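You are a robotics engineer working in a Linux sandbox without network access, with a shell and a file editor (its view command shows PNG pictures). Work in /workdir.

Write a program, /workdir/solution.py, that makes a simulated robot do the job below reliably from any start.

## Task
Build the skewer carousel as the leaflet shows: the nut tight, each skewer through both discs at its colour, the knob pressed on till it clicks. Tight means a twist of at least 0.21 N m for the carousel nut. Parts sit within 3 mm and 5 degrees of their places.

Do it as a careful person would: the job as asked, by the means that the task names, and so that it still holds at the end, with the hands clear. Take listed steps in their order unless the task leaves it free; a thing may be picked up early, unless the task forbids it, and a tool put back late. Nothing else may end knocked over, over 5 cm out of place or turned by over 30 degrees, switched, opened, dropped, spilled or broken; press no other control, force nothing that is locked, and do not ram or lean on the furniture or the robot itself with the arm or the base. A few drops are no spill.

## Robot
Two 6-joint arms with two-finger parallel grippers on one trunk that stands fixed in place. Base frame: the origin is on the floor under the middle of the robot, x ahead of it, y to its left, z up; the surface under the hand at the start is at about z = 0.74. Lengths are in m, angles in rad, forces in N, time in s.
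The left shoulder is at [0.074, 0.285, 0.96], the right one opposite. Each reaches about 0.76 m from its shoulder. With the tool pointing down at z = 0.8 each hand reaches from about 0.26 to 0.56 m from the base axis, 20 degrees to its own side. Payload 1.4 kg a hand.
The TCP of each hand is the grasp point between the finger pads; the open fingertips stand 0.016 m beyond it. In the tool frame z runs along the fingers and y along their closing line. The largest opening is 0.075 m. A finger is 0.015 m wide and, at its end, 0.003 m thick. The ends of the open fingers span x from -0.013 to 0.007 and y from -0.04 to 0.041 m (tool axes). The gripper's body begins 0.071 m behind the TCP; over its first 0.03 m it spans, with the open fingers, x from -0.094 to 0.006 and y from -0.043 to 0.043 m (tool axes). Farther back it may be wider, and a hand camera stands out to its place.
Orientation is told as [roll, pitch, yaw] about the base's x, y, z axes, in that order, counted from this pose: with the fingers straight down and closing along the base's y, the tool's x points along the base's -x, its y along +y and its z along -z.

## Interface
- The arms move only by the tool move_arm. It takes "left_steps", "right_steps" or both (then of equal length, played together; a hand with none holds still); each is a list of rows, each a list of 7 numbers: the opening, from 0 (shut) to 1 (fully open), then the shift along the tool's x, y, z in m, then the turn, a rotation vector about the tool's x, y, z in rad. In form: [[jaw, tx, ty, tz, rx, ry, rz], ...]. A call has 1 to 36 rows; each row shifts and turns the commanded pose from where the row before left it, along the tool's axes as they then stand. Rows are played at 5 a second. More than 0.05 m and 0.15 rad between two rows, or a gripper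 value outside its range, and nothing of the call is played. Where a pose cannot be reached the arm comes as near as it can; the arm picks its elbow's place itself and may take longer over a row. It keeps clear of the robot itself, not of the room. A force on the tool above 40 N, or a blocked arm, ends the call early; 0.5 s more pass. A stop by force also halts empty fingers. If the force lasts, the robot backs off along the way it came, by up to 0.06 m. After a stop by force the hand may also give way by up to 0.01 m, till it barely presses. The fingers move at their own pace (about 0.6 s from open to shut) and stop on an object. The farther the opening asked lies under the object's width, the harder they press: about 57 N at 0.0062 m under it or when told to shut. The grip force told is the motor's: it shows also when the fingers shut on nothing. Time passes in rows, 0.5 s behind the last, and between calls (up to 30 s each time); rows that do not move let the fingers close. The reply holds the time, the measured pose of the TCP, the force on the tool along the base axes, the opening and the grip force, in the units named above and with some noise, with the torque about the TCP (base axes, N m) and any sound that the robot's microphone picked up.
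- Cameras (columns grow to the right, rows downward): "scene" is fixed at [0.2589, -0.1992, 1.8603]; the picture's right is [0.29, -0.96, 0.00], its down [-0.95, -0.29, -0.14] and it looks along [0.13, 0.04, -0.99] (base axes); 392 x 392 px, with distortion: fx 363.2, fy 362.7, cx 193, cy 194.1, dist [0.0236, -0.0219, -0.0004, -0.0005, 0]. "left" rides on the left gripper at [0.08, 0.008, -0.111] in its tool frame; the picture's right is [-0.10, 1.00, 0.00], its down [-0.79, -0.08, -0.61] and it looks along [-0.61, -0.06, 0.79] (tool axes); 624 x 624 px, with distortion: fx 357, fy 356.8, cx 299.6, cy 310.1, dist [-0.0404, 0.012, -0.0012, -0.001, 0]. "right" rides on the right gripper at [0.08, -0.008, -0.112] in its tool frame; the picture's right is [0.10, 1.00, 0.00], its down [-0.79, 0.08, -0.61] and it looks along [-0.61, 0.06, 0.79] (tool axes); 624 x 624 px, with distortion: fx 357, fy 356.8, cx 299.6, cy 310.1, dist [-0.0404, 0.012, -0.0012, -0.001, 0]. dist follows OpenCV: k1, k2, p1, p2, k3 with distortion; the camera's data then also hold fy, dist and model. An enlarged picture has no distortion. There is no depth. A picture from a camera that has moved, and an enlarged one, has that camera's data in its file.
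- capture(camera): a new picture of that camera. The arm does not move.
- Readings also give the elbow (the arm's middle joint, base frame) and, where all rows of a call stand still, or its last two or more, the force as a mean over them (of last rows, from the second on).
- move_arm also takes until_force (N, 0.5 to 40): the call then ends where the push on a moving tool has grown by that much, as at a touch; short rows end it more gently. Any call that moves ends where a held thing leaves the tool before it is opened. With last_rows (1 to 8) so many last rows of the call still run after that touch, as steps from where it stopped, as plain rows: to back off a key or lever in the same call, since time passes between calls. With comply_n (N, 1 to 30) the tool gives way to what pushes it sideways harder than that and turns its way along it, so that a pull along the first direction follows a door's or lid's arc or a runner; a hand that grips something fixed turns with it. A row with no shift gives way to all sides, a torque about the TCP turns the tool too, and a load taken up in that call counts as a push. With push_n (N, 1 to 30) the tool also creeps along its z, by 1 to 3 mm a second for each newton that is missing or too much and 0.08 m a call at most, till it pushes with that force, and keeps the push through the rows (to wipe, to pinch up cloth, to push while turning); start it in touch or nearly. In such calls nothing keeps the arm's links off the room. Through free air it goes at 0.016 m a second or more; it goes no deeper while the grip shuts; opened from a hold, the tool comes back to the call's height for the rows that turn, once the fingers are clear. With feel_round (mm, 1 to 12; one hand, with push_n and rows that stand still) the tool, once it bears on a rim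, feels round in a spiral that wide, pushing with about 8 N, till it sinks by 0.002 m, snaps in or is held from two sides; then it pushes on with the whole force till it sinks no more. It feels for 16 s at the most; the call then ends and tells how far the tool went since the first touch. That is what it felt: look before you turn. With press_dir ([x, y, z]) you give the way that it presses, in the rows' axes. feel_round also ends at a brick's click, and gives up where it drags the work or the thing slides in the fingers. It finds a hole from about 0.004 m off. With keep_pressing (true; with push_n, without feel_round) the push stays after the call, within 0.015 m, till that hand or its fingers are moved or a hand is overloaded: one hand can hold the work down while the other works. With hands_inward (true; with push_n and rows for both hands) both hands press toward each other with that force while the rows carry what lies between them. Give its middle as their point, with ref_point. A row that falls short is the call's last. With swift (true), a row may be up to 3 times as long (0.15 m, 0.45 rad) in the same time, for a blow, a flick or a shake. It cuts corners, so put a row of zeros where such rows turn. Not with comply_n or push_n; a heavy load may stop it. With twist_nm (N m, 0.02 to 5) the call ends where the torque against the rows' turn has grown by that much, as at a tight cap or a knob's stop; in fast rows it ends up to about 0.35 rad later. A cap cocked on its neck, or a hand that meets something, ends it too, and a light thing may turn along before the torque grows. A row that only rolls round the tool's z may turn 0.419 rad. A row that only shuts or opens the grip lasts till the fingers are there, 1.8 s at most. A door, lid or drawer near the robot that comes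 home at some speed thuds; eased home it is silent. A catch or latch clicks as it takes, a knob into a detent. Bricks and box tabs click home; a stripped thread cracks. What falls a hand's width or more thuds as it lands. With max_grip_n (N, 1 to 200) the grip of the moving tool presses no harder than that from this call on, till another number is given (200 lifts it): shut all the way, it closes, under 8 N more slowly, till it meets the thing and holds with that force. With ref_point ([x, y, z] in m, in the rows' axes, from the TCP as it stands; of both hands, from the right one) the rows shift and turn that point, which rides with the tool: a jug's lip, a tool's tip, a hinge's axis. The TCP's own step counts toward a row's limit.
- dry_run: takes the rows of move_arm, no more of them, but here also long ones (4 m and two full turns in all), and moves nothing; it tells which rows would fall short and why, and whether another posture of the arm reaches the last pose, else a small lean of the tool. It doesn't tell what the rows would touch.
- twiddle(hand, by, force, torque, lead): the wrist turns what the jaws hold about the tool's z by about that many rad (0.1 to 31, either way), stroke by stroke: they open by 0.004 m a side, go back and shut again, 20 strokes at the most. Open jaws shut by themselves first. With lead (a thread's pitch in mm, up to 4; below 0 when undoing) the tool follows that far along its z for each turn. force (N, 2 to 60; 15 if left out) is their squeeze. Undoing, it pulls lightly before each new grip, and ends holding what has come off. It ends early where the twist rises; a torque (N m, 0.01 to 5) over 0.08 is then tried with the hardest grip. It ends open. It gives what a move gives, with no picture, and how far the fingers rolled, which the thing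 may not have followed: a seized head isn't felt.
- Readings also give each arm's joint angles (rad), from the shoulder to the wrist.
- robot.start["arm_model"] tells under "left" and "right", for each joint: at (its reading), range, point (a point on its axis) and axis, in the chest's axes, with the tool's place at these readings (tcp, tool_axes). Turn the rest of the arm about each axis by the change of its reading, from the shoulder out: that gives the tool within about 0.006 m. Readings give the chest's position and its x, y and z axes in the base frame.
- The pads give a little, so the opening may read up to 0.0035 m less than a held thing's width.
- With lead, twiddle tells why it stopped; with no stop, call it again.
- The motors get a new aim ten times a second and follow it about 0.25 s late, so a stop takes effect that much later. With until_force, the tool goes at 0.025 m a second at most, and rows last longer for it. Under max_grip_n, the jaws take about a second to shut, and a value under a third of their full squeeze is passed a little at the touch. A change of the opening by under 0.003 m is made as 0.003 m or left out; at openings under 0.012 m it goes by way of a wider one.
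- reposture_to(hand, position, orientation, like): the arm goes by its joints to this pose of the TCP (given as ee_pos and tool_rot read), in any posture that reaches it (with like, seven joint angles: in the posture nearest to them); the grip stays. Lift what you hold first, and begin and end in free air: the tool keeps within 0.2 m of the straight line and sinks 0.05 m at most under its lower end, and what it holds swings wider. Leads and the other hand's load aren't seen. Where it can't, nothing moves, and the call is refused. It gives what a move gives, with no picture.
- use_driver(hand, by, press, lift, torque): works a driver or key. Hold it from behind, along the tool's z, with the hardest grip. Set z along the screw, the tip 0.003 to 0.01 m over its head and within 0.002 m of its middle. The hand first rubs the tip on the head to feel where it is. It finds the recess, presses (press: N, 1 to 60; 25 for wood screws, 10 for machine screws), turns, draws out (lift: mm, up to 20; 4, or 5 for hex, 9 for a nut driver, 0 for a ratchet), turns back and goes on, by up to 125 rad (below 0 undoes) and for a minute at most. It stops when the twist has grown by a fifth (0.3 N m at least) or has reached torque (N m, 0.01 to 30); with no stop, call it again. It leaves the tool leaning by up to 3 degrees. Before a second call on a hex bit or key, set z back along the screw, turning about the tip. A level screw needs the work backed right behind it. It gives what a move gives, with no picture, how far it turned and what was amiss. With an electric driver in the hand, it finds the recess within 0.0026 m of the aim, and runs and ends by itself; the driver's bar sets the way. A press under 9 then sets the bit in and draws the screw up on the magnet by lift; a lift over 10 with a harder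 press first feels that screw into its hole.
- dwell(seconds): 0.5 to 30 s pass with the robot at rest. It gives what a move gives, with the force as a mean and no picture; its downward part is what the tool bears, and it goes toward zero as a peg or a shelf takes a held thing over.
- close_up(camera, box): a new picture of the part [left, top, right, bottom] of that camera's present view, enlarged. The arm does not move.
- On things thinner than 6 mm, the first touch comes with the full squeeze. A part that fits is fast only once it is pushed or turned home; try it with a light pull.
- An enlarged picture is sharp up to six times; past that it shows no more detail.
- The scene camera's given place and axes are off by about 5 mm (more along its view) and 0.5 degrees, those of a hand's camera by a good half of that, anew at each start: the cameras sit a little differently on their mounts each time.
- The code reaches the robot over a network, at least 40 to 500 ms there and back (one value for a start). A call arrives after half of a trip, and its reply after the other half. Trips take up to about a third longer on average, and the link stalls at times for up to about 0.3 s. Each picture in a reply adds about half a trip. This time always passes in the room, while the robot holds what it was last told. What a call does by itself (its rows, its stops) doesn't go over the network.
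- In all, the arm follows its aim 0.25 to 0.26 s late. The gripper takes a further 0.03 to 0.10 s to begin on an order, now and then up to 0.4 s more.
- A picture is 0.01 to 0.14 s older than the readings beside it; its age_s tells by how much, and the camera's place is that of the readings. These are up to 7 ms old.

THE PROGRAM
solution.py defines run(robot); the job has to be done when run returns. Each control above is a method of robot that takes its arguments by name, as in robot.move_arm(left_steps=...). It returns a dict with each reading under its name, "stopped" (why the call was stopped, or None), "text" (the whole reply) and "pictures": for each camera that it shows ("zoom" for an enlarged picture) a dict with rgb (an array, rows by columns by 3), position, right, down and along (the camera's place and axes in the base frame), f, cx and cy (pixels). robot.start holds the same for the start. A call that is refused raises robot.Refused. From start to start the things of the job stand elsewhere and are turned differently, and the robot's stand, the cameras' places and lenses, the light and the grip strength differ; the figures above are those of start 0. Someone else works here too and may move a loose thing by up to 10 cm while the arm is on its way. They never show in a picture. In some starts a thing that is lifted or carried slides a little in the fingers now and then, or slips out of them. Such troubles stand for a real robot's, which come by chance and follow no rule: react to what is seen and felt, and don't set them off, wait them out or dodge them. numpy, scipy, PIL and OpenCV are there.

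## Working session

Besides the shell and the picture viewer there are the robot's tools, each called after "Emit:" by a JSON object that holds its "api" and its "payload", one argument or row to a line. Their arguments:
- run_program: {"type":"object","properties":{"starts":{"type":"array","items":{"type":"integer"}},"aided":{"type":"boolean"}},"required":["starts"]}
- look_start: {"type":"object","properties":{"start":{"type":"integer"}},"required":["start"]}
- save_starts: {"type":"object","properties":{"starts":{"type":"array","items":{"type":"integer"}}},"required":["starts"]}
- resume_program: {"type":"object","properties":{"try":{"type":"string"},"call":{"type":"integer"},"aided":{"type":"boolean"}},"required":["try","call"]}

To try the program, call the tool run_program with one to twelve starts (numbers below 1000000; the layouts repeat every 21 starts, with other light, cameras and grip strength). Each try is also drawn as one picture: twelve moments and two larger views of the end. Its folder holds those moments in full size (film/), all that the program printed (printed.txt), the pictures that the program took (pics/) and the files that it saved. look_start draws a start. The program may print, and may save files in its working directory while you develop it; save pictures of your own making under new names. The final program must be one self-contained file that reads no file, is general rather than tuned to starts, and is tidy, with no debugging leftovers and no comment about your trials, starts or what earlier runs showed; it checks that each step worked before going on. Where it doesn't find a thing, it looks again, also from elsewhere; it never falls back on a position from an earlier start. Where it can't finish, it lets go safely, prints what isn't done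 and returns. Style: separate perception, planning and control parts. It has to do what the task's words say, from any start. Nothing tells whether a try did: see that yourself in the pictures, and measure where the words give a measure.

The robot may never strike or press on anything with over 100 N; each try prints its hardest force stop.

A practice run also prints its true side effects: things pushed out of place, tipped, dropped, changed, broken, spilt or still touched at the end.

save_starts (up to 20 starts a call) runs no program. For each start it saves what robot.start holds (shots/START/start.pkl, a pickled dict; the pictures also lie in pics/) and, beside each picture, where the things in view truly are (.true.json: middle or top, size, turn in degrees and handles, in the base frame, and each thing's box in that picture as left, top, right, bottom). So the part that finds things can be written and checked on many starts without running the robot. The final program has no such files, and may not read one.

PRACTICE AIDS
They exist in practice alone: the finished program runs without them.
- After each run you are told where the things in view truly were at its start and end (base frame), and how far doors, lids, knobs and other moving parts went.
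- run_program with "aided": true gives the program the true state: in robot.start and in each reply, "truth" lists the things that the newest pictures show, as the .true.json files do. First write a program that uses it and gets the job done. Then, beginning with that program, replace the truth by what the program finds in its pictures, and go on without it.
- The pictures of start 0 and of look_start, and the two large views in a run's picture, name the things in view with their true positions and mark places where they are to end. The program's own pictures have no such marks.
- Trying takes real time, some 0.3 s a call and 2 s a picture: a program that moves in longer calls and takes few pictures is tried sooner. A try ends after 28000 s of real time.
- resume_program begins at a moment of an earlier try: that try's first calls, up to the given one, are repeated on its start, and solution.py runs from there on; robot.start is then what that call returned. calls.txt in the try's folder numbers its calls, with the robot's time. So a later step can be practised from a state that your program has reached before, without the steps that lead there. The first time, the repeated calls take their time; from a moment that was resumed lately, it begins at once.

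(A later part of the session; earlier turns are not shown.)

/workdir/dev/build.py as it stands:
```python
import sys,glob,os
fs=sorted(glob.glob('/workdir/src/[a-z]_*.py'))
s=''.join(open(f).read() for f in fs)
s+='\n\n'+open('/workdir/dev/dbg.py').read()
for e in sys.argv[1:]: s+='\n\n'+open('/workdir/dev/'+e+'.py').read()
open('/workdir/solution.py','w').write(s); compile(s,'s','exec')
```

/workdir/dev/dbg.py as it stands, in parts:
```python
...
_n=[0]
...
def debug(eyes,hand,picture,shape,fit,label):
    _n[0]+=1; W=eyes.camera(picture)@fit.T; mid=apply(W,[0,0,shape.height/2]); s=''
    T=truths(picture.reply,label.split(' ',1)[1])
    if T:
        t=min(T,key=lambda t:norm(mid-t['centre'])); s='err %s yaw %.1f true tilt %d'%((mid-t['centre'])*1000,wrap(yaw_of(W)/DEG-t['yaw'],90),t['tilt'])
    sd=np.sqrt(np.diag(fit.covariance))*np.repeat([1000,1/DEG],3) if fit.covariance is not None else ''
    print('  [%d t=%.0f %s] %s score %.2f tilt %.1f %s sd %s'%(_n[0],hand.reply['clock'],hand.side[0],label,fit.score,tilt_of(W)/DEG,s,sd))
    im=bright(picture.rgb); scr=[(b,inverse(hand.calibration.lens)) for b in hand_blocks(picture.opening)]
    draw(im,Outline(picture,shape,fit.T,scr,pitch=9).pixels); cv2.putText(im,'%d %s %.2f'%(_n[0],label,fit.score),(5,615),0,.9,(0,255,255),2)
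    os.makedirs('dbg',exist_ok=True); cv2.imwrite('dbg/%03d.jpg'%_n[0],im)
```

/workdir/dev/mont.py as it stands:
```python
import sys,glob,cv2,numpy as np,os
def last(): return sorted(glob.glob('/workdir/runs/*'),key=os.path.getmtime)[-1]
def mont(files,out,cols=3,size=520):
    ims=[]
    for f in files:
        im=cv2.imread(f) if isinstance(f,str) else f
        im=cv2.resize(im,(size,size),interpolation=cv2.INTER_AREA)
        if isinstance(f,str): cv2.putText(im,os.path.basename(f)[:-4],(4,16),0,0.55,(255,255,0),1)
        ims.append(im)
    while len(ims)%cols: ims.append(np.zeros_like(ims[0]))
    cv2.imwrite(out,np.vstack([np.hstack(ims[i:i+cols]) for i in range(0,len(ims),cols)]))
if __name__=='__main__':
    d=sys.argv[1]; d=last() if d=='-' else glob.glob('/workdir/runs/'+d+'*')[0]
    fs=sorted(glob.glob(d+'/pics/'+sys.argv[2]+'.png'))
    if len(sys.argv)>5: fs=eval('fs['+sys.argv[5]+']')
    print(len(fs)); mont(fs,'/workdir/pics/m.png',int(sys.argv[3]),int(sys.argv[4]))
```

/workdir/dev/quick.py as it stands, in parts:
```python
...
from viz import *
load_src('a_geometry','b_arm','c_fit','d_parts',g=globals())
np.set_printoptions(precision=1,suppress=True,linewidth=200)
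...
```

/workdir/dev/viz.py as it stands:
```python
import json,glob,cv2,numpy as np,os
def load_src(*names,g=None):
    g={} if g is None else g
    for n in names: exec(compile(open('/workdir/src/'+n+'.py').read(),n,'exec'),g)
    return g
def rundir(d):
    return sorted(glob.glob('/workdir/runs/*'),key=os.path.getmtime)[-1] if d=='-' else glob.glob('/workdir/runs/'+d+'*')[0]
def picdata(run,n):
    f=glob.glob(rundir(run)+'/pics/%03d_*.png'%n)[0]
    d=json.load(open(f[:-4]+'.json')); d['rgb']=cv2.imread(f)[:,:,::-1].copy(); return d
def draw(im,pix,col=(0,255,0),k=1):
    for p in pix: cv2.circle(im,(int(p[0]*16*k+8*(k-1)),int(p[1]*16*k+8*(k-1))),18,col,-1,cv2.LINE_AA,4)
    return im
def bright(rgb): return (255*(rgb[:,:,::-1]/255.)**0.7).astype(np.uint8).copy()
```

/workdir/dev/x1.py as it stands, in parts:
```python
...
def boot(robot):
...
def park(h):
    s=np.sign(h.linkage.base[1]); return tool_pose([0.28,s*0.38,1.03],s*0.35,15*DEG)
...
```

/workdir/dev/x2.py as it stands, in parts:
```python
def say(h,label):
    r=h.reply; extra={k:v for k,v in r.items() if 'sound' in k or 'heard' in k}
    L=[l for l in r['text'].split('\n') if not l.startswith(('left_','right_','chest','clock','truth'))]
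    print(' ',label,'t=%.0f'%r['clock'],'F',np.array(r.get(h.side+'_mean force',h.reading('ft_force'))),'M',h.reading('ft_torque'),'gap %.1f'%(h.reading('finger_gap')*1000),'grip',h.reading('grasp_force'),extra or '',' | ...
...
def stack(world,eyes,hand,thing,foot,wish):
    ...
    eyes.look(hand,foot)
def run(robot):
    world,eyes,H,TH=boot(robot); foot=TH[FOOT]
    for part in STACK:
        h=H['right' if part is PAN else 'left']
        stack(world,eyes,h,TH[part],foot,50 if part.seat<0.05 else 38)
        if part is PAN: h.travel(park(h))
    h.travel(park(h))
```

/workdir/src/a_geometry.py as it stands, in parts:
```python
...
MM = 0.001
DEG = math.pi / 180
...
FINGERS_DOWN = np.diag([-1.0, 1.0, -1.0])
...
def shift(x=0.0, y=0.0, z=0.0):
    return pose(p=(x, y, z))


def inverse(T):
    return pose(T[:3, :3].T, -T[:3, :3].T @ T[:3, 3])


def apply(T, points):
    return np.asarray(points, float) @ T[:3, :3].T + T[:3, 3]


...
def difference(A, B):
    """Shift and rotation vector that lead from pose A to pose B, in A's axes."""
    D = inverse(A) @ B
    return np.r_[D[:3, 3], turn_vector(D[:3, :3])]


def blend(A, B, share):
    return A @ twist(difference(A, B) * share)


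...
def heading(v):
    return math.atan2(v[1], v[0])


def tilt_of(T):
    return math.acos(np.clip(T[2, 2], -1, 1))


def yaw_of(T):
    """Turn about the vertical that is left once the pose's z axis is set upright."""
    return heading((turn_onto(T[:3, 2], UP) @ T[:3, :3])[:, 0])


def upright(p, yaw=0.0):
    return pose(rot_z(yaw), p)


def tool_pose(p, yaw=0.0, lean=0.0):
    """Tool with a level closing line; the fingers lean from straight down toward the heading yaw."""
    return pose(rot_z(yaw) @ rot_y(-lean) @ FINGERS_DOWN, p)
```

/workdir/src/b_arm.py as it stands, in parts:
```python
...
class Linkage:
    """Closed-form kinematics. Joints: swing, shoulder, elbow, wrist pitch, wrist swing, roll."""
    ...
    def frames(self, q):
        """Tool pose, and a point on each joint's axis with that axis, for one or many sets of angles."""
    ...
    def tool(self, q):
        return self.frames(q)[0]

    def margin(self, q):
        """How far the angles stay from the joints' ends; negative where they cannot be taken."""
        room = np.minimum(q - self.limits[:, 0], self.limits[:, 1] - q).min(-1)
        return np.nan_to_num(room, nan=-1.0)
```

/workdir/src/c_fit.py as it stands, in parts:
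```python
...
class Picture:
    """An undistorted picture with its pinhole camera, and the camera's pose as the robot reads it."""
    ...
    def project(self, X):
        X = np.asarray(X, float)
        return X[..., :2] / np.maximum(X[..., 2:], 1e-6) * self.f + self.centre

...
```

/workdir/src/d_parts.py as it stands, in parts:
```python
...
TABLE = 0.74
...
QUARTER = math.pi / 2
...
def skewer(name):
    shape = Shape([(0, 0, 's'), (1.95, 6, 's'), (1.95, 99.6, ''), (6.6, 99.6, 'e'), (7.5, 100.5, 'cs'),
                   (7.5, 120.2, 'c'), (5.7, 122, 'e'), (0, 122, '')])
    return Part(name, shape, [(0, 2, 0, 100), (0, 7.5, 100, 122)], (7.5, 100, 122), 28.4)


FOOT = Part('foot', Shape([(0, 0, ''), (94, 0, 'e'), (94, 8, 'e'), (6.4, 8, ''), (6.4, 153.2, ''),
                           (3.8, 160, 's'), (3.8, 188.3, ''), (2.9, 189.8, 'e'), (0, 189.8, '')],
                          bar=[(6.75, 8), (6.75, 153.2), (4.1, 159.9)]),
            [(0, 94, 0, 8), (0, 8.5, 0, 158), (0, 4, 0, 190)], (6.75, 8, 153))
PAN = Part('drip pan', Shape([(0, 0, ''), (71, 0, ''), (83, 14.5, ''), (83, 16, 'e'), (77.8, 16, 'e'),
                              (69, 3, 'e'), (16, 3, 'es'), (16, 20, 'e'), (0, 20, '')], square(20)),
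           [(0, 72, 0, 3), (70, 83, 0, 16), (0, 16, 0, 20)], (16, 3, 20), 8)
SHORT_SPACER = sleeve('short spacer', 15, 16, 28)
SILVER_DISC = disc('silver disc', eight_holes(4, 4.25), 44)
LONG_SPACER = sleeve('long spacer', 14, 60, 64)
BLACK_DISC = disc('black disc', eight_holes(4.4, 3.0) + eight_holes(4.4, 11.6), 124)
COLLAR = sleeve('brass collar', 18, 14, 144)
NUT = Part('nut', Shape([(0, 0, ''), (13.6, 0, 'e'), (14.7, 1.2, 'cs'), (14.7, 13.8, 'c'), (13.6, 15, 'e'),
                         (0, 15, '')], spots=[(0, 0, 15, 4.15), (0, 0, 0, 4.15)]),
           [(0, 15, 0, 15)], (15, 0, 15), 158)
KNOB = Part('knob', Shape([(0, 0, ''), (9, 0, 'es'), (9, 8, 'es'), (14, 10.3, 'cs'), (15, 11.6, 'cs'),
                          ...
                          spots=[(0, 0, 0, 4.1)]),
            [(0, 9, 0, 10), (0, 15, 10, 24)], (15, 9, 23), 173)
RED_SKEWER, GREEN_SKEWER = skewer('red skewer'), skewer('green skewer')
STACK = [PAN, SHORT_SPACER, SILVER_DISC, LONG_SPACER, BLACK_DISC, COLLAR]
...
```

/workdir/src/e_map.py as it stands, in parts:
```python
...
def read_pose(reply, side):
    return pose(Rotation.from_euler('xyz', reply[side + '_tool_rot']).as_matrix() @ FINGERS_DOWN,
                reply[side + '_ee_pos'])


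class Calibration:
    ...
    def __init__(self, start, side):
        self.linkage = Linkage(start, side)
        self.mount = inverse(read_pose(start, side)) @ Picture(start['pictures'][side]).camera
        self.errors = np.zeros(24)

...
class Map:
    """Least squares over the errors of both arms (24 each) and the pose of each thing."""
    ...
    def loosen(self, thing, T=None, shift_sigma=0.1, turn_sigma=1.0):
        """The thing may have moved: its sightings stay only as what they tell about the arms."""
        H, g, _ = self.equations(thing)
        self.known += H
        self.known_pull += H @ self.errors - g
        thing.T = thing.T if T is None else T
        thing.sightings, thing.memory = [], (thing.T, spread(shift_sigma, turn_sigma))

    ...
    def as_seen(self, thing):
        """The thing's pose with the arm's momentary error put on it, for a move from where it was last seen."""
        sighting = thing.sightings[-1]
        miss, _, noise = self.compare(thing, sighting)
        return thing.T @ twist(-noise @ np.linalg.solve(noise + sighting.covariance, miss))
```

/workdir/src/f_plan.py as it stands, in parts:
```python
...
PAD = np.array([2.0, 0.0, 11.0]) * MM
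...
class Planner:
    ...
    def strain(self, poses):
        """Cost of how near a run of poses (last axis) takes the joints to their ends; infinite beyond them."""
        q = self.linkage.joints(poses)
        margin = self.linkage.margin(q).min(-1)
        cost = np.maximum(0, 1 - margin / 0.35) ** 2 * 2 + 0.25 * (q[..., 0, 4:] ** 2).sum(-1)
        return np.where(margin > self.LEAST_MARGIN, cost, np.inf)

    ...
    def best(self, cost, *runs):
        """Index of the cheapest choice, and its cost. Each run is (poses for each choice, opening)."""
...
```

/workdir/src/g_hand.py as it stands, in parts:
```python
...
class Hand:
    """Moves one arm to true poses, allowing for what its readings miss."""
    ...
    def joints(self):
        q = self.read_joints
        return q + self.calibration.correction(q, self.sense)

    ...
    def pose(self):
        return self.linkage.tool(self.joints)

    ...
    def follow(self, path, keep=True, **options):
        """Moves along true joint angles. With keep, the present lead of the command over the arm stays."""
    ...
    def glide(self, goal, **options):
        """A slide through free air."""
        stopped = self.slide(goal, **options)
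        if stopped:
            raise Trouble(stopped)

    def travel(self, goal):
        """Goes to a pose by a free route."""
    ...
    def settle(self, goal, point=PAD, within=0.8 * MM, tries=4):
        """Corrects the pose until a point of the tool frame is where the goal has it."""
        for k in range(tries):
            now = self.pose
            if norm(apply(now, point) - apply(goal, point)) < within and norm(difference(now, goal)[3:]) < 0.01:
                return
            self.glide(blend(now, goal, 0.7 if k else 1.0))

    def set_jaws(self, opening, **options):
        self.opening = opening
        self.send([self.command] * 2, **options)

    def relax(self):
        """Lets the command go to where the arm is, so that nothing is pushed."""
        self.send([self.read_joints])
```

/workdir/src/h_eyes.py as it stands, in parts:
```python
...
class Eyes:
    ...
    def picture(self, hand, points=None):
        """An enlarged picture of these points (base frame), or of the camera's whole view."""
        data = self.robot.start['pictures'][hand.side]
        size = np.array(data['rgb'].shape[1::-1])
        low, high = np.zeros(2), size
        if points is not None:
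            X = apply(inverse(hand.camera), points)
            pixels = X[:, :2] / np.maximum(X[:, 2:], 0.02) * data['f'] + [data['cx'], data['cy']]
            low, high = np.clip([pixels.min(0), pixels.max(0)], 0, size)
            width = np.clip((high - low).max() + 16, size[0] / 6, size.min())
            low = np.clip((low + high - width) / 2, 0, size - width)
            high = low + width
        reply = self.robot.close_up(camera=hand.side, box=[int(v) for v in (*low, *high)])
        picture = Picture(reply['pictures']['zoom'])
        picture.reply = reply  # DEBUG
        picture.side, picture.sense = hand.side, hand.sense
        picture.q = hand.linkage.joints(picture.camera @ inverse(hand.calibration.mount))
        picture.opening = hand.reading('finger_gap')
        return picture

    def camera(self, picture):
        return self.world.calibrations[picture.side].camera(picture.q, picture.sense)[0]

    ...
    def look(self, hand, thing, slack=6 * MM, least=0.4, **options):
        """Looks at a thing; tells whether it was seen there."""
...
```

View /workdir/pics/m.png

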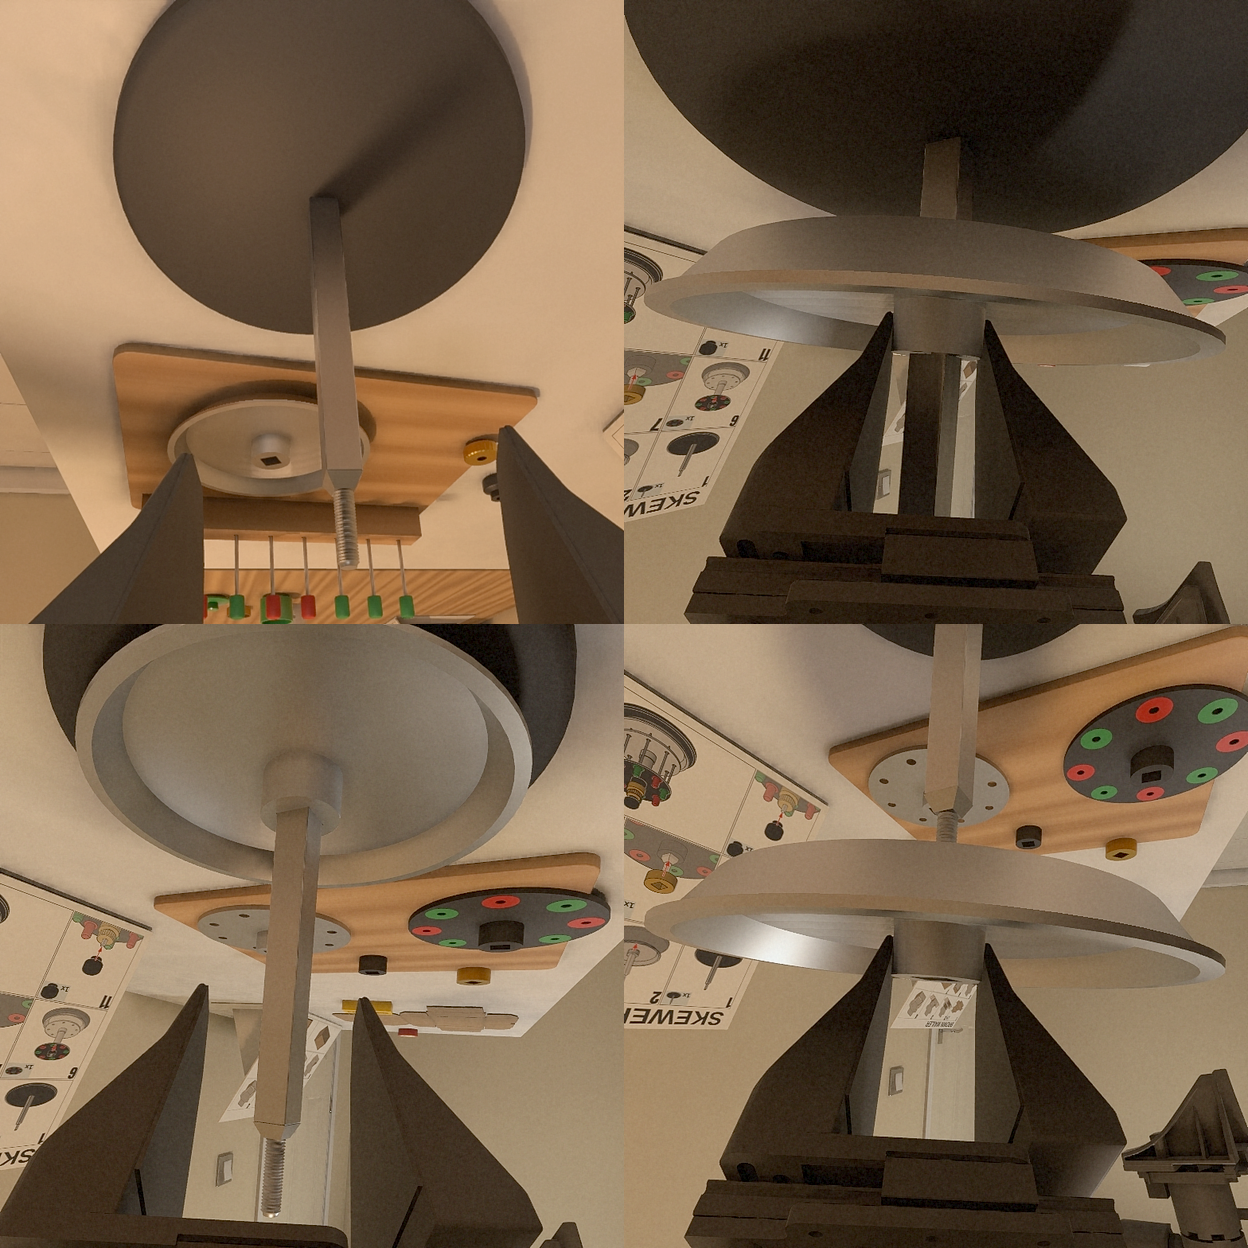

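```bash
cd /workdir; python3 - <<'E'
s=open('src/d_parts.py').read()
s=s.replace("(94, 8, 'e'), (6.4, 8, ''),","(94, 8, 'e'), (90, 12, 'c'), (6.4, 12, ''),").replace("bar=[(6.75, 8),","bar=[(6.75, 12),").replace("[(0, 94, 0, 8), (0, 8.5","[(0, 94, 0, 12), (0, 8.5")
s=s.replace("(16, 3, 20), 8)","(16, 3, 20), 12)").replace("15, 16, 28)","15, 16, 32)").replace("4.25), 44)","4.25), 48)").replace("60, 64)","60, 68)").replace("11.6), 124)","11.6), 128)").replace("14, 144)","14, 148)").replace("(15, 0, 15), 158)","(15, 0, 15), 162)").replace("23), 173)","23), 177)").replace("122), 28.4)","122), 32.4)")
s=s.replace("(71, 0, ''), (83, 14.5, ''), (83, 16, 'e')","(71, 0, 'es'), (79.5, 14, ''), (83, 14, 'e'), (83, 16, 'e')")
open('src/d_parts.py','w').write(s)
s=open('src/e_map.py').read()
s=s.replace("""        self.mount = inverse(read_pose(start, side)) @ Picture(start['pictures'][side]).camera
""","""        self.view = Picture(start['pictures'][side])
        self.mount = inverse(read_pose(start, side)) @ self.view.camera
""")
open('src/e_map.py','w').write(s)
s=open('src/h_eyes.py').read()
s=s.replace("""        data = self.robot.start['pictures'][hand.side]
        size = np.array(data['rgb'].shape[1::-1])
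        low, high = np.zeros(2), size
        if points is not None:
            X = apply(inverse(hand.camera), points)
            pixels = X[:, :2] / np.maximum(X[:, 2:], 0.02) * data['f'] + [data['cx'], data['cy']]
""","""        size = hand.calibration.view.size
        low, high = np.zeros(2), size
        if points is not None:
            pixels = hand.calibration.view.project(apply(inverse(hand.camera), points))
""")
open('src/h_eyes.py','w').write(s)
s=open('dev/dbg.py').read()
s=s.replace("""    os.makedirs('dbg'""","""    _log.append(dict(n=_n[0],call=getattr(hand.robot,'n',0),label=label,T=fit.T,W=W,score=fit.score,opening=picture.opening,lens=hand.calibration.lens,side=hand.side,hold=hand.hold,load=hand.load and hand.load.name)); pickle.dump(_log,open('fits.pkl','wb'))
    os.makedirs('dbg'""").replace("_n=[0]","_n=[0]; _log=[]")
s+='''
class Counted:
    def __init__(s,robot,n=0): s._r=robot; s.n=n; s.start=robot.start; s.Refused=robot.Refused
    def __getattr__(s,name):
        f=getattr(s._r,name)
        def call(**kw):
            s.n+=1; r=f(**kw)
            if r.get('heard'): print('   HEARD',r['heard'],'at call',s.n,'t=%.0f'%r['clock'])
            return r
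        return call
def _named(): return {v.name:v for v in globals().values() if isinstance(v,Part)}
def checkpoint(robot,name,state):
    class P(pickle.Pickler):
        def persistent_id(s,o):
            if isinstance(o,Counted): return ('robot',)
            if isinstance(o,Part): return ('part',o.name)
            if isinstance(o,Shape):
                for p in _named().values():
                    if p.shape is o: return ('shape',p.name)
            if isinstance(o,type) and globals().get(o.__name__) is o: return ('class',o.__name__)
    P(open('cp_%s.pkl'%name,'wb')).dump((robot.n,state)); print('CHECKPOINT',name,'call',robot.n)
def restore(robot,run,name):
    robot=Counted(robot)
    class U(pickle.Unpickler):
        def persistent_load(s,p): return robot if p[0]=='robot' else _named()[p[1]] if p[0]=='part' else _named()[p[1]].shape if p[0]=='shape' else globals()[p[1]]
    robot.n,state=U(open(rundir(run)+'/cp_%s.pkl'%name,'rb')).load(); return robot,state
'''
open('dev/dbg.py','w').write(s)
s=open('dev/x2.py').read()
s=s.replace("if not l.startswith(('left_','right_','chest','clock','truth'))","if not l.startswith(('left','right','chest','clock','truth'))")
s=s[:s.index('def run(robot)')]+'''
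def drag(world,eyes,hand,foot,xy):
    P=hand.planner; G=[];cost=[]
    for k in range(4):
        for lean in np.arange(25,56,5)*DEG:
            for z in (0.09,0.1,0.11,0.12,0.13):
                G.append(tool_pose([0,0,z],k*QUARTER,lean)@pose(p=-PAD*[1,0,0.3])); cost.append(z/0.02)
    G=np.array(G); end=upright([*xy,TABLE],yaw_of(foot.T)); back=shift(z=-0.05)
    runs=np.stack([foot.T@G@back,foot.T@G],1); ends=np.stack([end@G@back,end@G],1)
    (i,),c=P.best(np.array(cost)+P.strain(ends),(runs,0.04)); g=G[i]; print('drag',g[:3,3]*1000,tilt_of(g@pose(FINGERS_DOWN))/DEG,c)
    hand.opening=0.04; hand.travel(foot.T@g@back); eyes.look(hand,foot); F=world.as_seen(foot)
    hand.glide(F@g); hand.settle(F@g); hand.set_jaws(0); say(hand,'shut'); hold=inverse(hand.pose)@F
    for share in (0.3,0.6,1.0):
        st=hand.follow(hand.linkage.joints(np.array([blend(hand.pose,blend(F,end,share)@inverse(hold),(k+1)/8) for k in range(8)]))); say(hand,'dragged'); print('  at',difference(blend(F,end,share),hand.pose@hold)*1000)
    hand.relax(); say(hand,'relaxed'); world.loosen(foot,upright([*(hand.pose@hold)[:2,3],TABLE],yaw_of(hand.pose@hold)),5*MM,3*DEG)
    hand.set_jaws(0.04); say(hand,'open'); hand.glide(hand.pose@back); eyes.look(hand,foot)
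def run(robot):
    robot=Counted(robot)
    world,eyes,H,TH=boot(robot); foot=TH[FOOT]
    checkpoint(robot,'boot',(world,eyes,H,TH))
    drag(world,eyes,H['right'],foot,(0.37,foot.T[1,3]-0.015))
    for part in STACK:
        h=H['right' if part is PAN else 'left']
        stack(world,eyes,h,TH[part],foot,50 if part.seat<0.05 else 38)
        if part is PAN: h.travel(park(h))
    h.travel(park(h))
    checkpoint(robot,'stacked',(world,eyes,H,TH))
'''
open('dev/x2.py','w').write(s)
E
python3 dev/build.py x1 x2
```

```text
(no output)
```

Emit:
{"api": "run_program", "payload": {
  "starts": [3],
  "aided": true
}}

```text
start 3: the program crashed; ended at 102 s after 52 calls; force stops 0; side effects: none; picture: runs/017_start3/film.png
truly, at the start (base frame, m): carousel foot middle [0.435, 0.004, 0.835], turned -85.0 degrees; drip pan middle [0.436, -0.227, 0.758], turned 117.0 degrees; short spacer middle [0.473, 0.334, 0.756], turned 177.0 degrees; silver skewer disc middle [0.543, 0.226, 0.758], turned -87.0 degrees; long spacer middle [0.597, 0.381, 0.778], turned 112.0 degrees; black skewer disc middle [0.352, 0.225, 0.758], turned -177.0 degrees; brass collar middle [0.372, 0.398, 0.755], turned -39.0 degrees; red skewer middle [0.344, -0.364, 0.809], turned -93.0 degrees; green skewer middle [0.416, -0.367, 0.809], turned -93.0 degrees; red skewer middle [0.38, -0.365, 0.809], turned -93.0 degrees; green skewer middle [0.524, -0.373, 0.809], turned -93.0 degrees; red skewer middle [0.452, -0.369, 0.809], turned -93.0 degrees; green skewer middle [0.56, -0.375, 0.809], turned -93.0 degrees; red skewer middle [0.488, -0.371, 0.809], turned -93.0 degrees; green skewer middle [0.596, -0.377, 0.809], turned -93.0 degrees; carousel nut middle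 [0.622, -0.215, 0.755], turned -1.0 degrees
truly, at the end (base frame, m): carousel foot middle [0.371, -0.014, 0.835], turned -85.0 degrees; drip pan middle [0.436, -0.227, 0.758], turned 117.0 degrees; short spacer middle [0.473, 0.334, 0.756], turned 177.0 degrees; silver skewer disc middle [0.543, 0.226, 0.758], turned -87.0 degrees; long spacer middle [0.597, 0.381, 0.778], turned 112.0 degrees; black skewer disc middle [0.352, 0.225, 0.758], turned -177.0 degrees; brass collar middle [0.372, 0.398, 0.755], turned -39.0 degrees; red skewer middle [0.344, -0.364, 0.809], turned -93.0 degrees; green skewer middle [0.416, -0.367, 0.809], turned -93.0 degrees; red skewer middle [0.38, -0.365, 0.809], turned -93.0 degrees; green skewer middle [0.524, -0.373, 0.809], turned -93.0 degrees; red skewer middle [0.452, -0.369, 0.809], turned -93.0 degrees; green skewer middle [0.56, -0.375, 0.809], turned -93.0 degrees; red skewer middle [0.488, -0.371, 0.809], turned -93.0 degrees; green skewer middle [0.596, -0.377, 0.809], turned -93.0 degrees; carousel nut middle [0.622, -0.215, 0.755], turned -1.0 degrees
.1 0.1 0.2 0.1 0.1 1.2]
  [13 t=63 r] look drip pan score 0.88 tilt 0.4 err [-3.6 -9.5 -1. ] yaw -0.4 true tilt 0 sd [0.  0.  0.1 0.1 0.1 2.2]
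  [14 t=66 r] look drip pan score 0.84 tilt 0.2 err [-3.5 -9.  -1.2] yaw -0.6 true tilt 0 sd [0.1 0.1 0.1 0.1 0.1 2.9]
  [15 t=70 r] look drip pan score 0.83 tilt 0.6 err [-3.7 -8.6 -1.2] yaw -0.6 true tilt 0 sd [0.1 0.1 0.1 0.1 0.1 2.8]
right [-0.6 -0.1  0.2  0.9 -1.6 -0.8] [ 0.  -0.3  0.7  0.6 -0.4 -0. ] [-0.6  0.6  0.4 -0.4 -0.2 -0.2] [ 1.3 -0.9  1.1  2.8  1.7 -3.2]
foot [ 6.8  1.5 -0.1 -0.1 -0.  -0.9]
drip pan [-6.2  6.9 -1.1  0.4  0.2 -0.7]
silver disc [ 7.3  4.9 -0.8  0.   0.2 -1.1]
black disc [-4.   3.8 -1.8 -0.3 -0.3 -0.9]
CHECKPOINT boot call 36
drag [-0.  -1.6 93.5] 54.99999999999999 4.9472330693814115
  [16 t=82 r] look foot score 0.83 tilt 0.6 err [ 2.  -8.2  0.1] yaw -1.7 true tilt 0 sd [0.1 0.4 0.2 0.2 0.  0.6]
  shut t=89 F [-1.  -1.6  0.1] M [0.28, 0.04, 0.13] gap 13.9 grip 54.2  
  dragged t=92 F [11.6  4.9 -1.1] M [-0.17, 0.45, 0.15] gap 13.9 grip 53.7  
  at [-3.   5.9  0.4 11.3  5.9  3.5]
  dragged t=94 F [10.8  3.9 -2.3] M [-0.04, -0.4, 0.17] gap 13.9 grip 54.0  
  at [-0.8  1.   1.   5.7  6.7 -1. ]
  dragged t=96 F [11.5  5.2 -1.8] M [-0.01, 0.27, 0.1] gap 13.9 grip 54.7  
  at [  0.1   1.9   1.    4.    4.4 -13.4]
  relaxed t=97 F [ 1.5  2.5 -1.5] M [-0.23, -0.48, -0.22] gap 13.9 grip 53.7  
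  open t=98 F [ 0.7  0.3 -0.5] M [-0.02, 0.02, 0.03] gap 39.9 grip 0.1  
  [17 t=100 r] look foot score 0.87 tilt 0.5 err [ 1.9 -3.4  1.3] yaw -0.6 true tilt 0 sd [0.1 0.4 0.2 0.2 0.1 1.5]
plan drip pan lean 50 rise 0.0 cost 0.32 0.0s q [ 15.1  26.9 147.6 -42.6 -14.3 -12. ] [ 35.1   1.3 115.9  16.6  21.8  19.5]
Traceback (most recent call last):
  File "solution.py", line 1293, in run
    stack(world,eyes,h,TH[part],foot,50 if part.seat<0.05 else 38)
    ~~~~~^^^^^^^^^^^^^^^^^^^^^^^^^^^^^^^^^^^^^^^^^^^^^^^^^^^^^^^^^
  File "solution.py", line 1254, in stack
    take(world,eyes,hand,thing,grasp)
    ~~~~^^^^^^^^^^^^^^^^^^^^^^^^^^^^^
  File "solution.py", line 1239, in take
    hand.travel(shift(z=HOVER)@thing.T@grasp)
    ~~~~~~~~~~~^^^^^^^^^^^^^^^^^^^^^^^^^^^^^^
  File "solution.py", line 1033, in travel
    raise Trouble(stopped or 'the arm fell short')
<run_path>.Trouble: the arm fell short
```

```bash
cd /workdir; sed -n '24,200p' runs/017*/printed.txt | sed 's/ sd \[.*//' | cut -c1-170 | grep -v "^  at \[\| down t\| away \| lifted\| look [^f]" | head -100
```

```text
CHECKPOINT boot call 36
drag [-0.  -1.6 93.5] 54.99999999999999 4.9472330693814115
  [16 t=82 r] look foot score 0.83 tilt 0.6 err [ 2.  -8.2  0.1] yaw -1.7 true tilt 0
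  shut t=89 F [-1.  -1.6  0.1] M [0.28, 0.04, 0.13] gap 13.9 grip 54.2  
  dragged t=92 F [11.6  4.9 -1.1] M [-0.17, 0.45, 0.15] gap 13.9 grip 53.7  
  dragged t=94 F [10.8  3.9 -2.3] M [-0.04, -0.4, 0.17] gap 13.9 grip 54.0  
  dragged t=96 F [11.5  5.2 -1.8] M [-0.01, 0.27, 0.1] gap 13.9 grip 54.7  
  relaxed t=97 F [ 1.5  2.5 -1.5] M [-0.23, -0.48, -0.22] gap 13.9 grip 53.7  
  open t=98 F [ 0.7  0.3 -0.5] M [-0.02, 0.02, 0.03] gap 39.9 grip 0.1  
  [17 t=100 r] look foot score 0.87 tilt 0.5 err [ 1.9 -3.4  1.3] yaw -0.6 true tilt 0
plan drip pan lean 50 rise 0.0 cost 0.32 0.0s q [ 15.1  26.9 147.6 -42.6 -14.3 -12. ] [ 35.1   1.3 115.9  16.6  21.8  19.5]
Traceback (most recent call last):
  File "solution.py", line 1293, in run
    stack(world,eyes,h,TH[part],foot,50 if part.seat<0.05 else 38)
    ~~~~~^^^^^^^^^^^^^^^^^^^^^^^^^^^^^^^^^^^^^^^^^^^^^^^^^^^^^^^^^
  File "solution.py", line 1254, in stack
    take(world,eyes,hand,thing,grasp)
    ~~~~^^^^^^^^^^^^^^^^^^^^^^^^^^^^^
  File "solution.py", line 1239, in take
    hand.travel(shift(z=HOVER)@thing.T@grasp)
    ~~~~~~~~~~~^^^^^^^^^^^^^^^^^^^^^^^^^^^^^^
  File "solution.py", line 1033, in travel
    raise Trouble(stopped or 'the arm fell short')
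<run_path>.Trouble: the arm fell short
```

```bash
cd /workdir; tail -5 runs/017*/calls.txt; ls runs/017*/ runs/017*/film; python3 - <<'E'
import sys; sys.path.insert(0,'/workdir/dev')
from mont import mont; import glob,cv2
im=cv2.imread(glob.glob('/workdir/runs/017*/film.png')[0]); cv2.imwrite('/workdir/pics/m.png',im[400:])
E
```

```text
48 97.1 s move_arm
49 98.5 s move_arm
50 100.2 s move_arm
51 100.4 s close_up
52 102.0 s move_arm
runs/017_start3/:
calls.txt
cp_boot.pkl
dbg
film
film.png
fits.pkl
pics
printed.txt
solution.py

runs/017_start3/film:
00_0s.png
01_7s.png
02_19s.png
03_24s.png
04_39s.png
05_47s.png
06_59s.png
07_66s.png
08_82s.png
09_87s.png
10_100s.png
11_102s.png
```

View /workdir/pics/m.png

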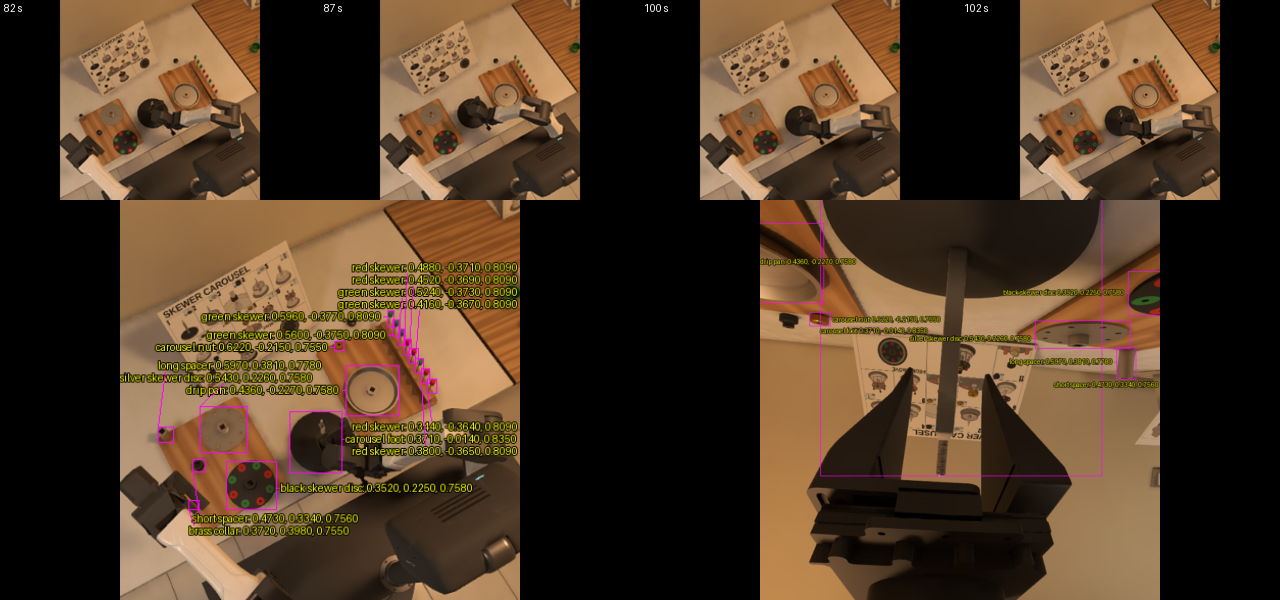

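```bash
cd /workdir; python3 - <<'E'
s=open('dev/dbg.py').read()
s=s.replace("""            return r
""","""            L=[l for l in r.get('text','').split('\\n') if l and not l.startswith(('left_','right_','left joints','right joints','chest','clock','truth','heard'))]
            if L and name not in('close_up','capture'): print('   TEXT call',s.n,' | '.join(L)[:400])
            return r
""")
open('dev/dbg.py','w').write(s)
open('dev/x3.py','w').write('''
def run(robot):
    robot,(world,eyes,H,TH)=restore(robot,'017','boot'); foot=TH[FOOT]; h=H['right']
    drag(world,eyes,h,foot,(0.37,foot.T[1,3]-0.015))
    try: stack(world,eyes,h,TH[PAN],foot,50)
    except Trouble as e: print(e,h.joints/DEG,h.command/DEG,h.pose[:3,3]*1000,h.camera[:3,3]*1000)
''')
E
python3 dev/build.py x1 x2 x3
```

```text
(no output)
```

Emit:
{"api": "resume_program", "payload": {
  "try": "017_start3",
  "call": 36,
  "aided": true
}}

```text
start 3: the program ran to its end; ended at 103 s after 16 calls; force stops 0; side effects: none; picture: runs/018_start3/film.png
truly, at the start (base frame, m): carousel foot middle [0.435, 0.004, 0.835], turned -85.0 degrees; drip pan middle [0.436, -0.227, 0.758], turned 117.0 degrees; short spacer middle [0.473, 0.334, 0.756], turned 177.0 degrees; silver skewer disc middle [0.543, 0.226, 0.758], turned -87.0 degrees; long spacer middle [0.597, 0.381, 0.778], turned 112.0 degrees; black skewer disc middle [0.352, 0.225, 0.758], turned -177.0 degrees; brass collar middle [0.372, 0.398, 0.755], turned -39.0 degrees; red skewer middle [0.344, -0.364, 0.809], turned -93.0 degrees; green skewer middle [0.416, -0.367, 0.809], turned -93.0 degrees; red skewer middle [0.38, -0.365, 0.809], turned -93.0 degrees; green skewer middle [0.524, -0.373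, 0.809], turned -93.0 degrees; red skewer middle [0.452, -0.369, 0.809], turned -93.0 degrees; green skewer middle [0.56, -0.375, 0.809], turned -93.0 degrees; red skewer middle [0.488, -0.371, 0.809], turned -93.0 degrees; green skewer middle [0.596, -0.377, 0.809], turned -93.0 degrees; carousel nut middle [0.622, -0.215, 0.755], turned -1.0 degrees
truly, at the end (base frame, m): carousel foot middle [0.371, -0.014, 0.835], turned -85.0 degrees; drip pan middle [0.436, -0.227, 0.758], turned 117.0 degrees; short spacer middle [0.473, 0.334, 0.756], turned 177.0 degrees; silver skewer disc middle [0.543, 0.226, 0.758], turned -87.0 degrees; long spacer middle [0.597, 0.381, 0.778], turned 112.0 degrees; black skewer disc middle [0.352, 0.225, 0.758], turned -177.0 degrees; brass collar middle [0.372, 0.398, 0.755], turned -39.0 degrees; red skewer middle [0.344, -0.364, 0.809], turned -93.0 degrees; green skewer middle [0.416, -0.367, 0.809], turned -93.0 degrees; red skewer middle [0.38, -0.365, 0.809], turned -93.0 degrees; green skewer middle [0.524, -0.373, 0.809], turned -93.0 degrees; red skewer middle [0.452, -0.369, 0.809], turned -93.0 degrees; green skewer middle [0.56, -0.375, 0.809], turned -93.0 degrees; red skewer middle [0.488, -0.371, 0.809], turned -93.0 degrees; green skewer middle [0.596, -0.377, 0.809], turned -93.0 degrees; carousel nut middle [0.622, -0.215, 0.755], turned -1.0 degrees
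drag [-0.  -1.6 93.5] 54.99999999999999 4.9472330693814115
  [1 t=82 r] look foot score 0.83 tilt 0.6 err [ 2.  -8.   0.1] yaw -1.2 true tilt 0 sd [0.1 0.4 0.2 0.3 0.1 1.5]
  shut t=89 F [-0.3 -1.7  0.4] M [0.22, 0.04, 0.13] gap 13.9 grip 54.1  
  dragged t=92 F [11.4  5.9 -1.6] M [-0.32, 0.25, 0.19] gap 13.9 grip 54.2  
  at [-3.2  6.2  1.2 15.5  5.6 16. ]
  dragged t=94 F [12.2  6.8 -3.1] M [-0.18, 0.02, 0.14] gap 13.9 grip 54.2  
  at [-0.9  1.6  1.5  9.7  5.3 -1.5]
  dragged t=96 F [10.   4.  -2.1] M [0.07, -0.37, 0.2] gap 13.9 grip 53.5  
  at [  0.6   1.6   1.1   7.    4.1 -12.9]
  relaxed t=97 F [ 4.8  3.4 -1.6] M [-0.38, 0.21, -0.23] gap 13.9 grip 54.2  
  open t=99 F [ 0.6 -0.1 -0.7] M [-0.02, -0.02, 0.0] gap 39.9 grip 0.1  
  [2 t=101 r] look foot score 0.87 tilt 0.4 err [ 1.4 -3.5  1.7] yaw -0.6 true tilt 0 sd [0.1 0.3 0.2 0.2 0.1 1.5]
plan drip pan lean 50 rise 0.0 cost 0.32 0.0s q [ 15.1  26.9 147.5 -42.6 -14.3 -12. ] [ 35.1   1.2 116.   16.6  21.8  19.5]
   TEXT call 52 right hand out of reach, approached as far as the arm can: row 1 (row 1: the arm would meet the robot's body; short by 0.006 m and 0.0 rad)
the arm fell short [ 59.9  12.6 132.7  -4.1 -42.5 -40.6] [ 15.5  10.8 145.8 -26.2 -12.6 -11.3] [327.2 -20.9 861. ] [192.1 -36.2 858.3]
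```

```bash
cd /workdir; cat > dev/x3.py <<'E'
def run(robot):
    world=Map(robot.start); H={s:Hand(robot,s,world) for s in ('left','right')}
    H['left'].travel(tool_pose([0.25,0.55,1.05],0.9,0.3)); h=H['right']; h.travel(tool_pose([0.42,-0.3,1.0],0,0.6))
    rng=np.random.default_rng(0); out=[]; C=h.linkage.tool(h.command); t0=time.time()
    while len(out)<500:
        if len(out)%2: p=[rng.uniform(0.2,0.42),rng.uniform(-0.25,0.15),rng.uniform(0.76,1.1)]
        else: p=[rng.uniform(0.18,0.45),rng.uniform(-0.55,-0.1),rng.uniform(0.76,1.1)]
        T=tool_pose(p,heading(np.array(p)-h.linkage.base)+rng.uniform(-1.3,1.3),rng.uniform(-0.1,1.2)); q=h.linkage.joints(T)
        if h.linkage.margin(q)<0.05: continue
        r=robot.dry_run(right_steps=[[1.0,*difference(C,T).tolist()]]); out.append((T,q,r['text']))
        if len(out)<6: print(r['text'][:300],[k for k in r])
    pickle.dump(out,open('dry.pkl','wb'))
E
python3 dev/build.py x3
```

```text
(no output)
```

Emit:
{"api": "run_program", "payload": {
  "starts": [3],
  "aided": true
}}

```text
start 3: the program ran to its end; ended at 124 s after 502 calls; force stops 0; side effects: none; picture: runs/019_start3/film.png
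truly, at the start (base frame, m): carousel foot middle [0.435, 0.004, 0.835], turned -85.0 degrees; drip pan middle [0.436, -0.227, 0.758], turned 117.0 degrees; short spacer middle [0.473, 0.334, 0.756], turned 177.0 degrees; silver skewer disc middle [0.543, 0.226, 0.758], turned -87.0 degrees; long spacer middle [0.597, 0.381, 0.778], turned 112.0 degrees; black skewer disc middle [0.352, 0.225, 0.758], turned -177.0 degrees; brass collar middle [0.372, 0.398, 0.755], turned -39.0 degrees; red skewer middle [0.344, -0.364, 0.809], turned -93.0 degrees; green skewer middle [0.416, -0.367, 0.809], turned -93.0 degrees; red skewer middle [0.38, -0.365, 0.809], turned -93.0 degrees; green skewer middle [0.524, -0.373, 0.809], turned -93.0 degrees; red skewer middle [0.452, -0.369, 0.809], turned -93.0 degrees; green skewer middle [0.56, -0.375, 0.809], turned -93.0 degrees; red skewer middle [0.488, -0.371, 0.809], turned -93.0 degrees; green skewer middle [0.596, -0.377, 0.809], turned -93.0 degrees; carousel nut middle [0.622, -0.215, 0.755], turned -1.0 degrees
truly, at the end (base frame, m): carousel foot middle [0.435, 0.004, 0.835], turned -85.0 degrees; drip pan middle [0.436, -0.227, 0.758], turned 117.0 degrees; short spacer middle [0.473, 0.334, 0.756], turned 177.0 degrees; silver skewer disc middle [0.543, 0.226, 0.758], turned -87.0 degrees; long spacer middle [0.597, 0.381, 0.778], turned 112.0 degrees; black skewer disc middle [0.352, 0.225, 0.758], turned -177.0 degrees; brass collar middle [0.372, 0.398, 0.755], turned -39.0 degrees; red skewer middle [0.344, -0.364, 0.809], turned -93.0 degrees; green skewer middle [0.416, -0.367, 0.809], turned -93.0 degrees; red skewer middle [0.38, -0.365, 0.809], turned -93.0 degrees; green skewer middle [0.524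, -0.373, 0.809], turned -93.0 degrees; red skewer middle [0.452, -0.369, 0.809], turned -93.0 degrees; green skewer middle [0.56, -0.375, 0.809], turned -93.0 degrees; red skewer middle [0.488, -0.371, 0.809], turned -93.0 degrees; green skewer middle [0.596, -0.377, 0.809], turned -93.0 degrees; carousel nut middle [0.622, -0.215, 0.755], turned -1.0 degrees
every row is in reach ['stopped', 'text', 'every row is in reach', 'truth', 'pictures']
every row is in reach ['stopped', 'text', 'every row is in reach', 'truth', 'pictures']
every row is in reach ['stopped', 'text', 'every row is in reach', 'truth', 'pictures']
every row is in reach ['stopped', 'text', 'every row is in reach', 'truth', 'pictures']
every row is in reach ['stopped', 'text', 'every row is in reach', 'truth', 'pictures']
```

```bash
cd /workdir/dev; cat > dry.py <<'E'
from viz import *; import pickle,re,collections
load_src('a_geometry','b_arm','c_fit','d_parts',g=globals())
np.set_printoptions(precision=0,suppress=True,linewidth=200)
D=pickle.load(open(rundir('019')+'/dry.pkl','rb')); k=Linkage(pickle.load(open('/workdir/shots/3/start.pkl','rb')),'right')
print(collections.Counter(re.sub(r'[-\d.]+','#',t)[:200] for _,_,t in D))
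import matplotlib; matplotlib.use('Agg'); import matplotlib.pyplot as plt
bad=np.array(['every row' not in t for _,_,t in D]); T=np.array([d[0] for d in D]); Q=np.array([d[1] for d in D])
cam=T[:,:3,:3]@[.088,-.009,-.121]+T[:,:3,3]; _,J,_=k.frames(Q)
f,a=plt.subplots(2,3,figsize=(16,10)); c=np.where(bad,'r','g')
a[0,0].scatter(cam[:,1],cam[:,0],c=c,s=9); a[0,0].set_title('cam y,x'); a[0,1].scatter(cam[:,0],cam[:,2],c=c,s=9); a[0,1].set_title('cam x z')
a[0,2].scatter(J[:,4,1],J[:,4,0],c=c,s=9); a[0,2].set_title('wrist y x'); a[1,0].scatter(Q[:,2]/DEG,Q[:,3]/DEG,c=c,s=9); a[1,0].set_title('elbow,pitch')
a[1,1].scatter(Q[:,0]/DEG,Q[:,1]/DEG,c=c,s=9); a[1,1].set_title('swing shoulder'); a[1,2].scatter(Q[:,4]/DEG,Q[:,3]/DEG,c=c,s=9); a[1,2].set_title('j5 j4')
plt.tight_layout(); plt.savefig('/workdir/pics/m.png',dpi=90)
E
python3 dry.py
```

```text
Counter({'every row is in reach': 460, "right hand would fall short: row # (row #: the arm would meet the robot's body; short by # m and # rad; no clear posture reaches the last pose from here; it does with the tool turned by [#, #, #] rad ": 34, "right hand would fall short: row # (row #: the arm would meet the robot's body; short by # m and # rad; no clear posture reaches the last pose from here)": 5, "right hand would fall short: row # (row #: the arm would meet the robot's body; short by # m and # rad; another posture of the arm reaches the last pose)": 1})Traceback (most recent call last):
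  File "/workdir/dev/dry.py", line 6, in <module>
    import matplotlib; matplotlib.use('Agg'); import matplotlib.pyplot as plt
    ^^^^^^^^^^^^^^^^^
ModuleNotFoundError: No module named 'matplotlib'
```

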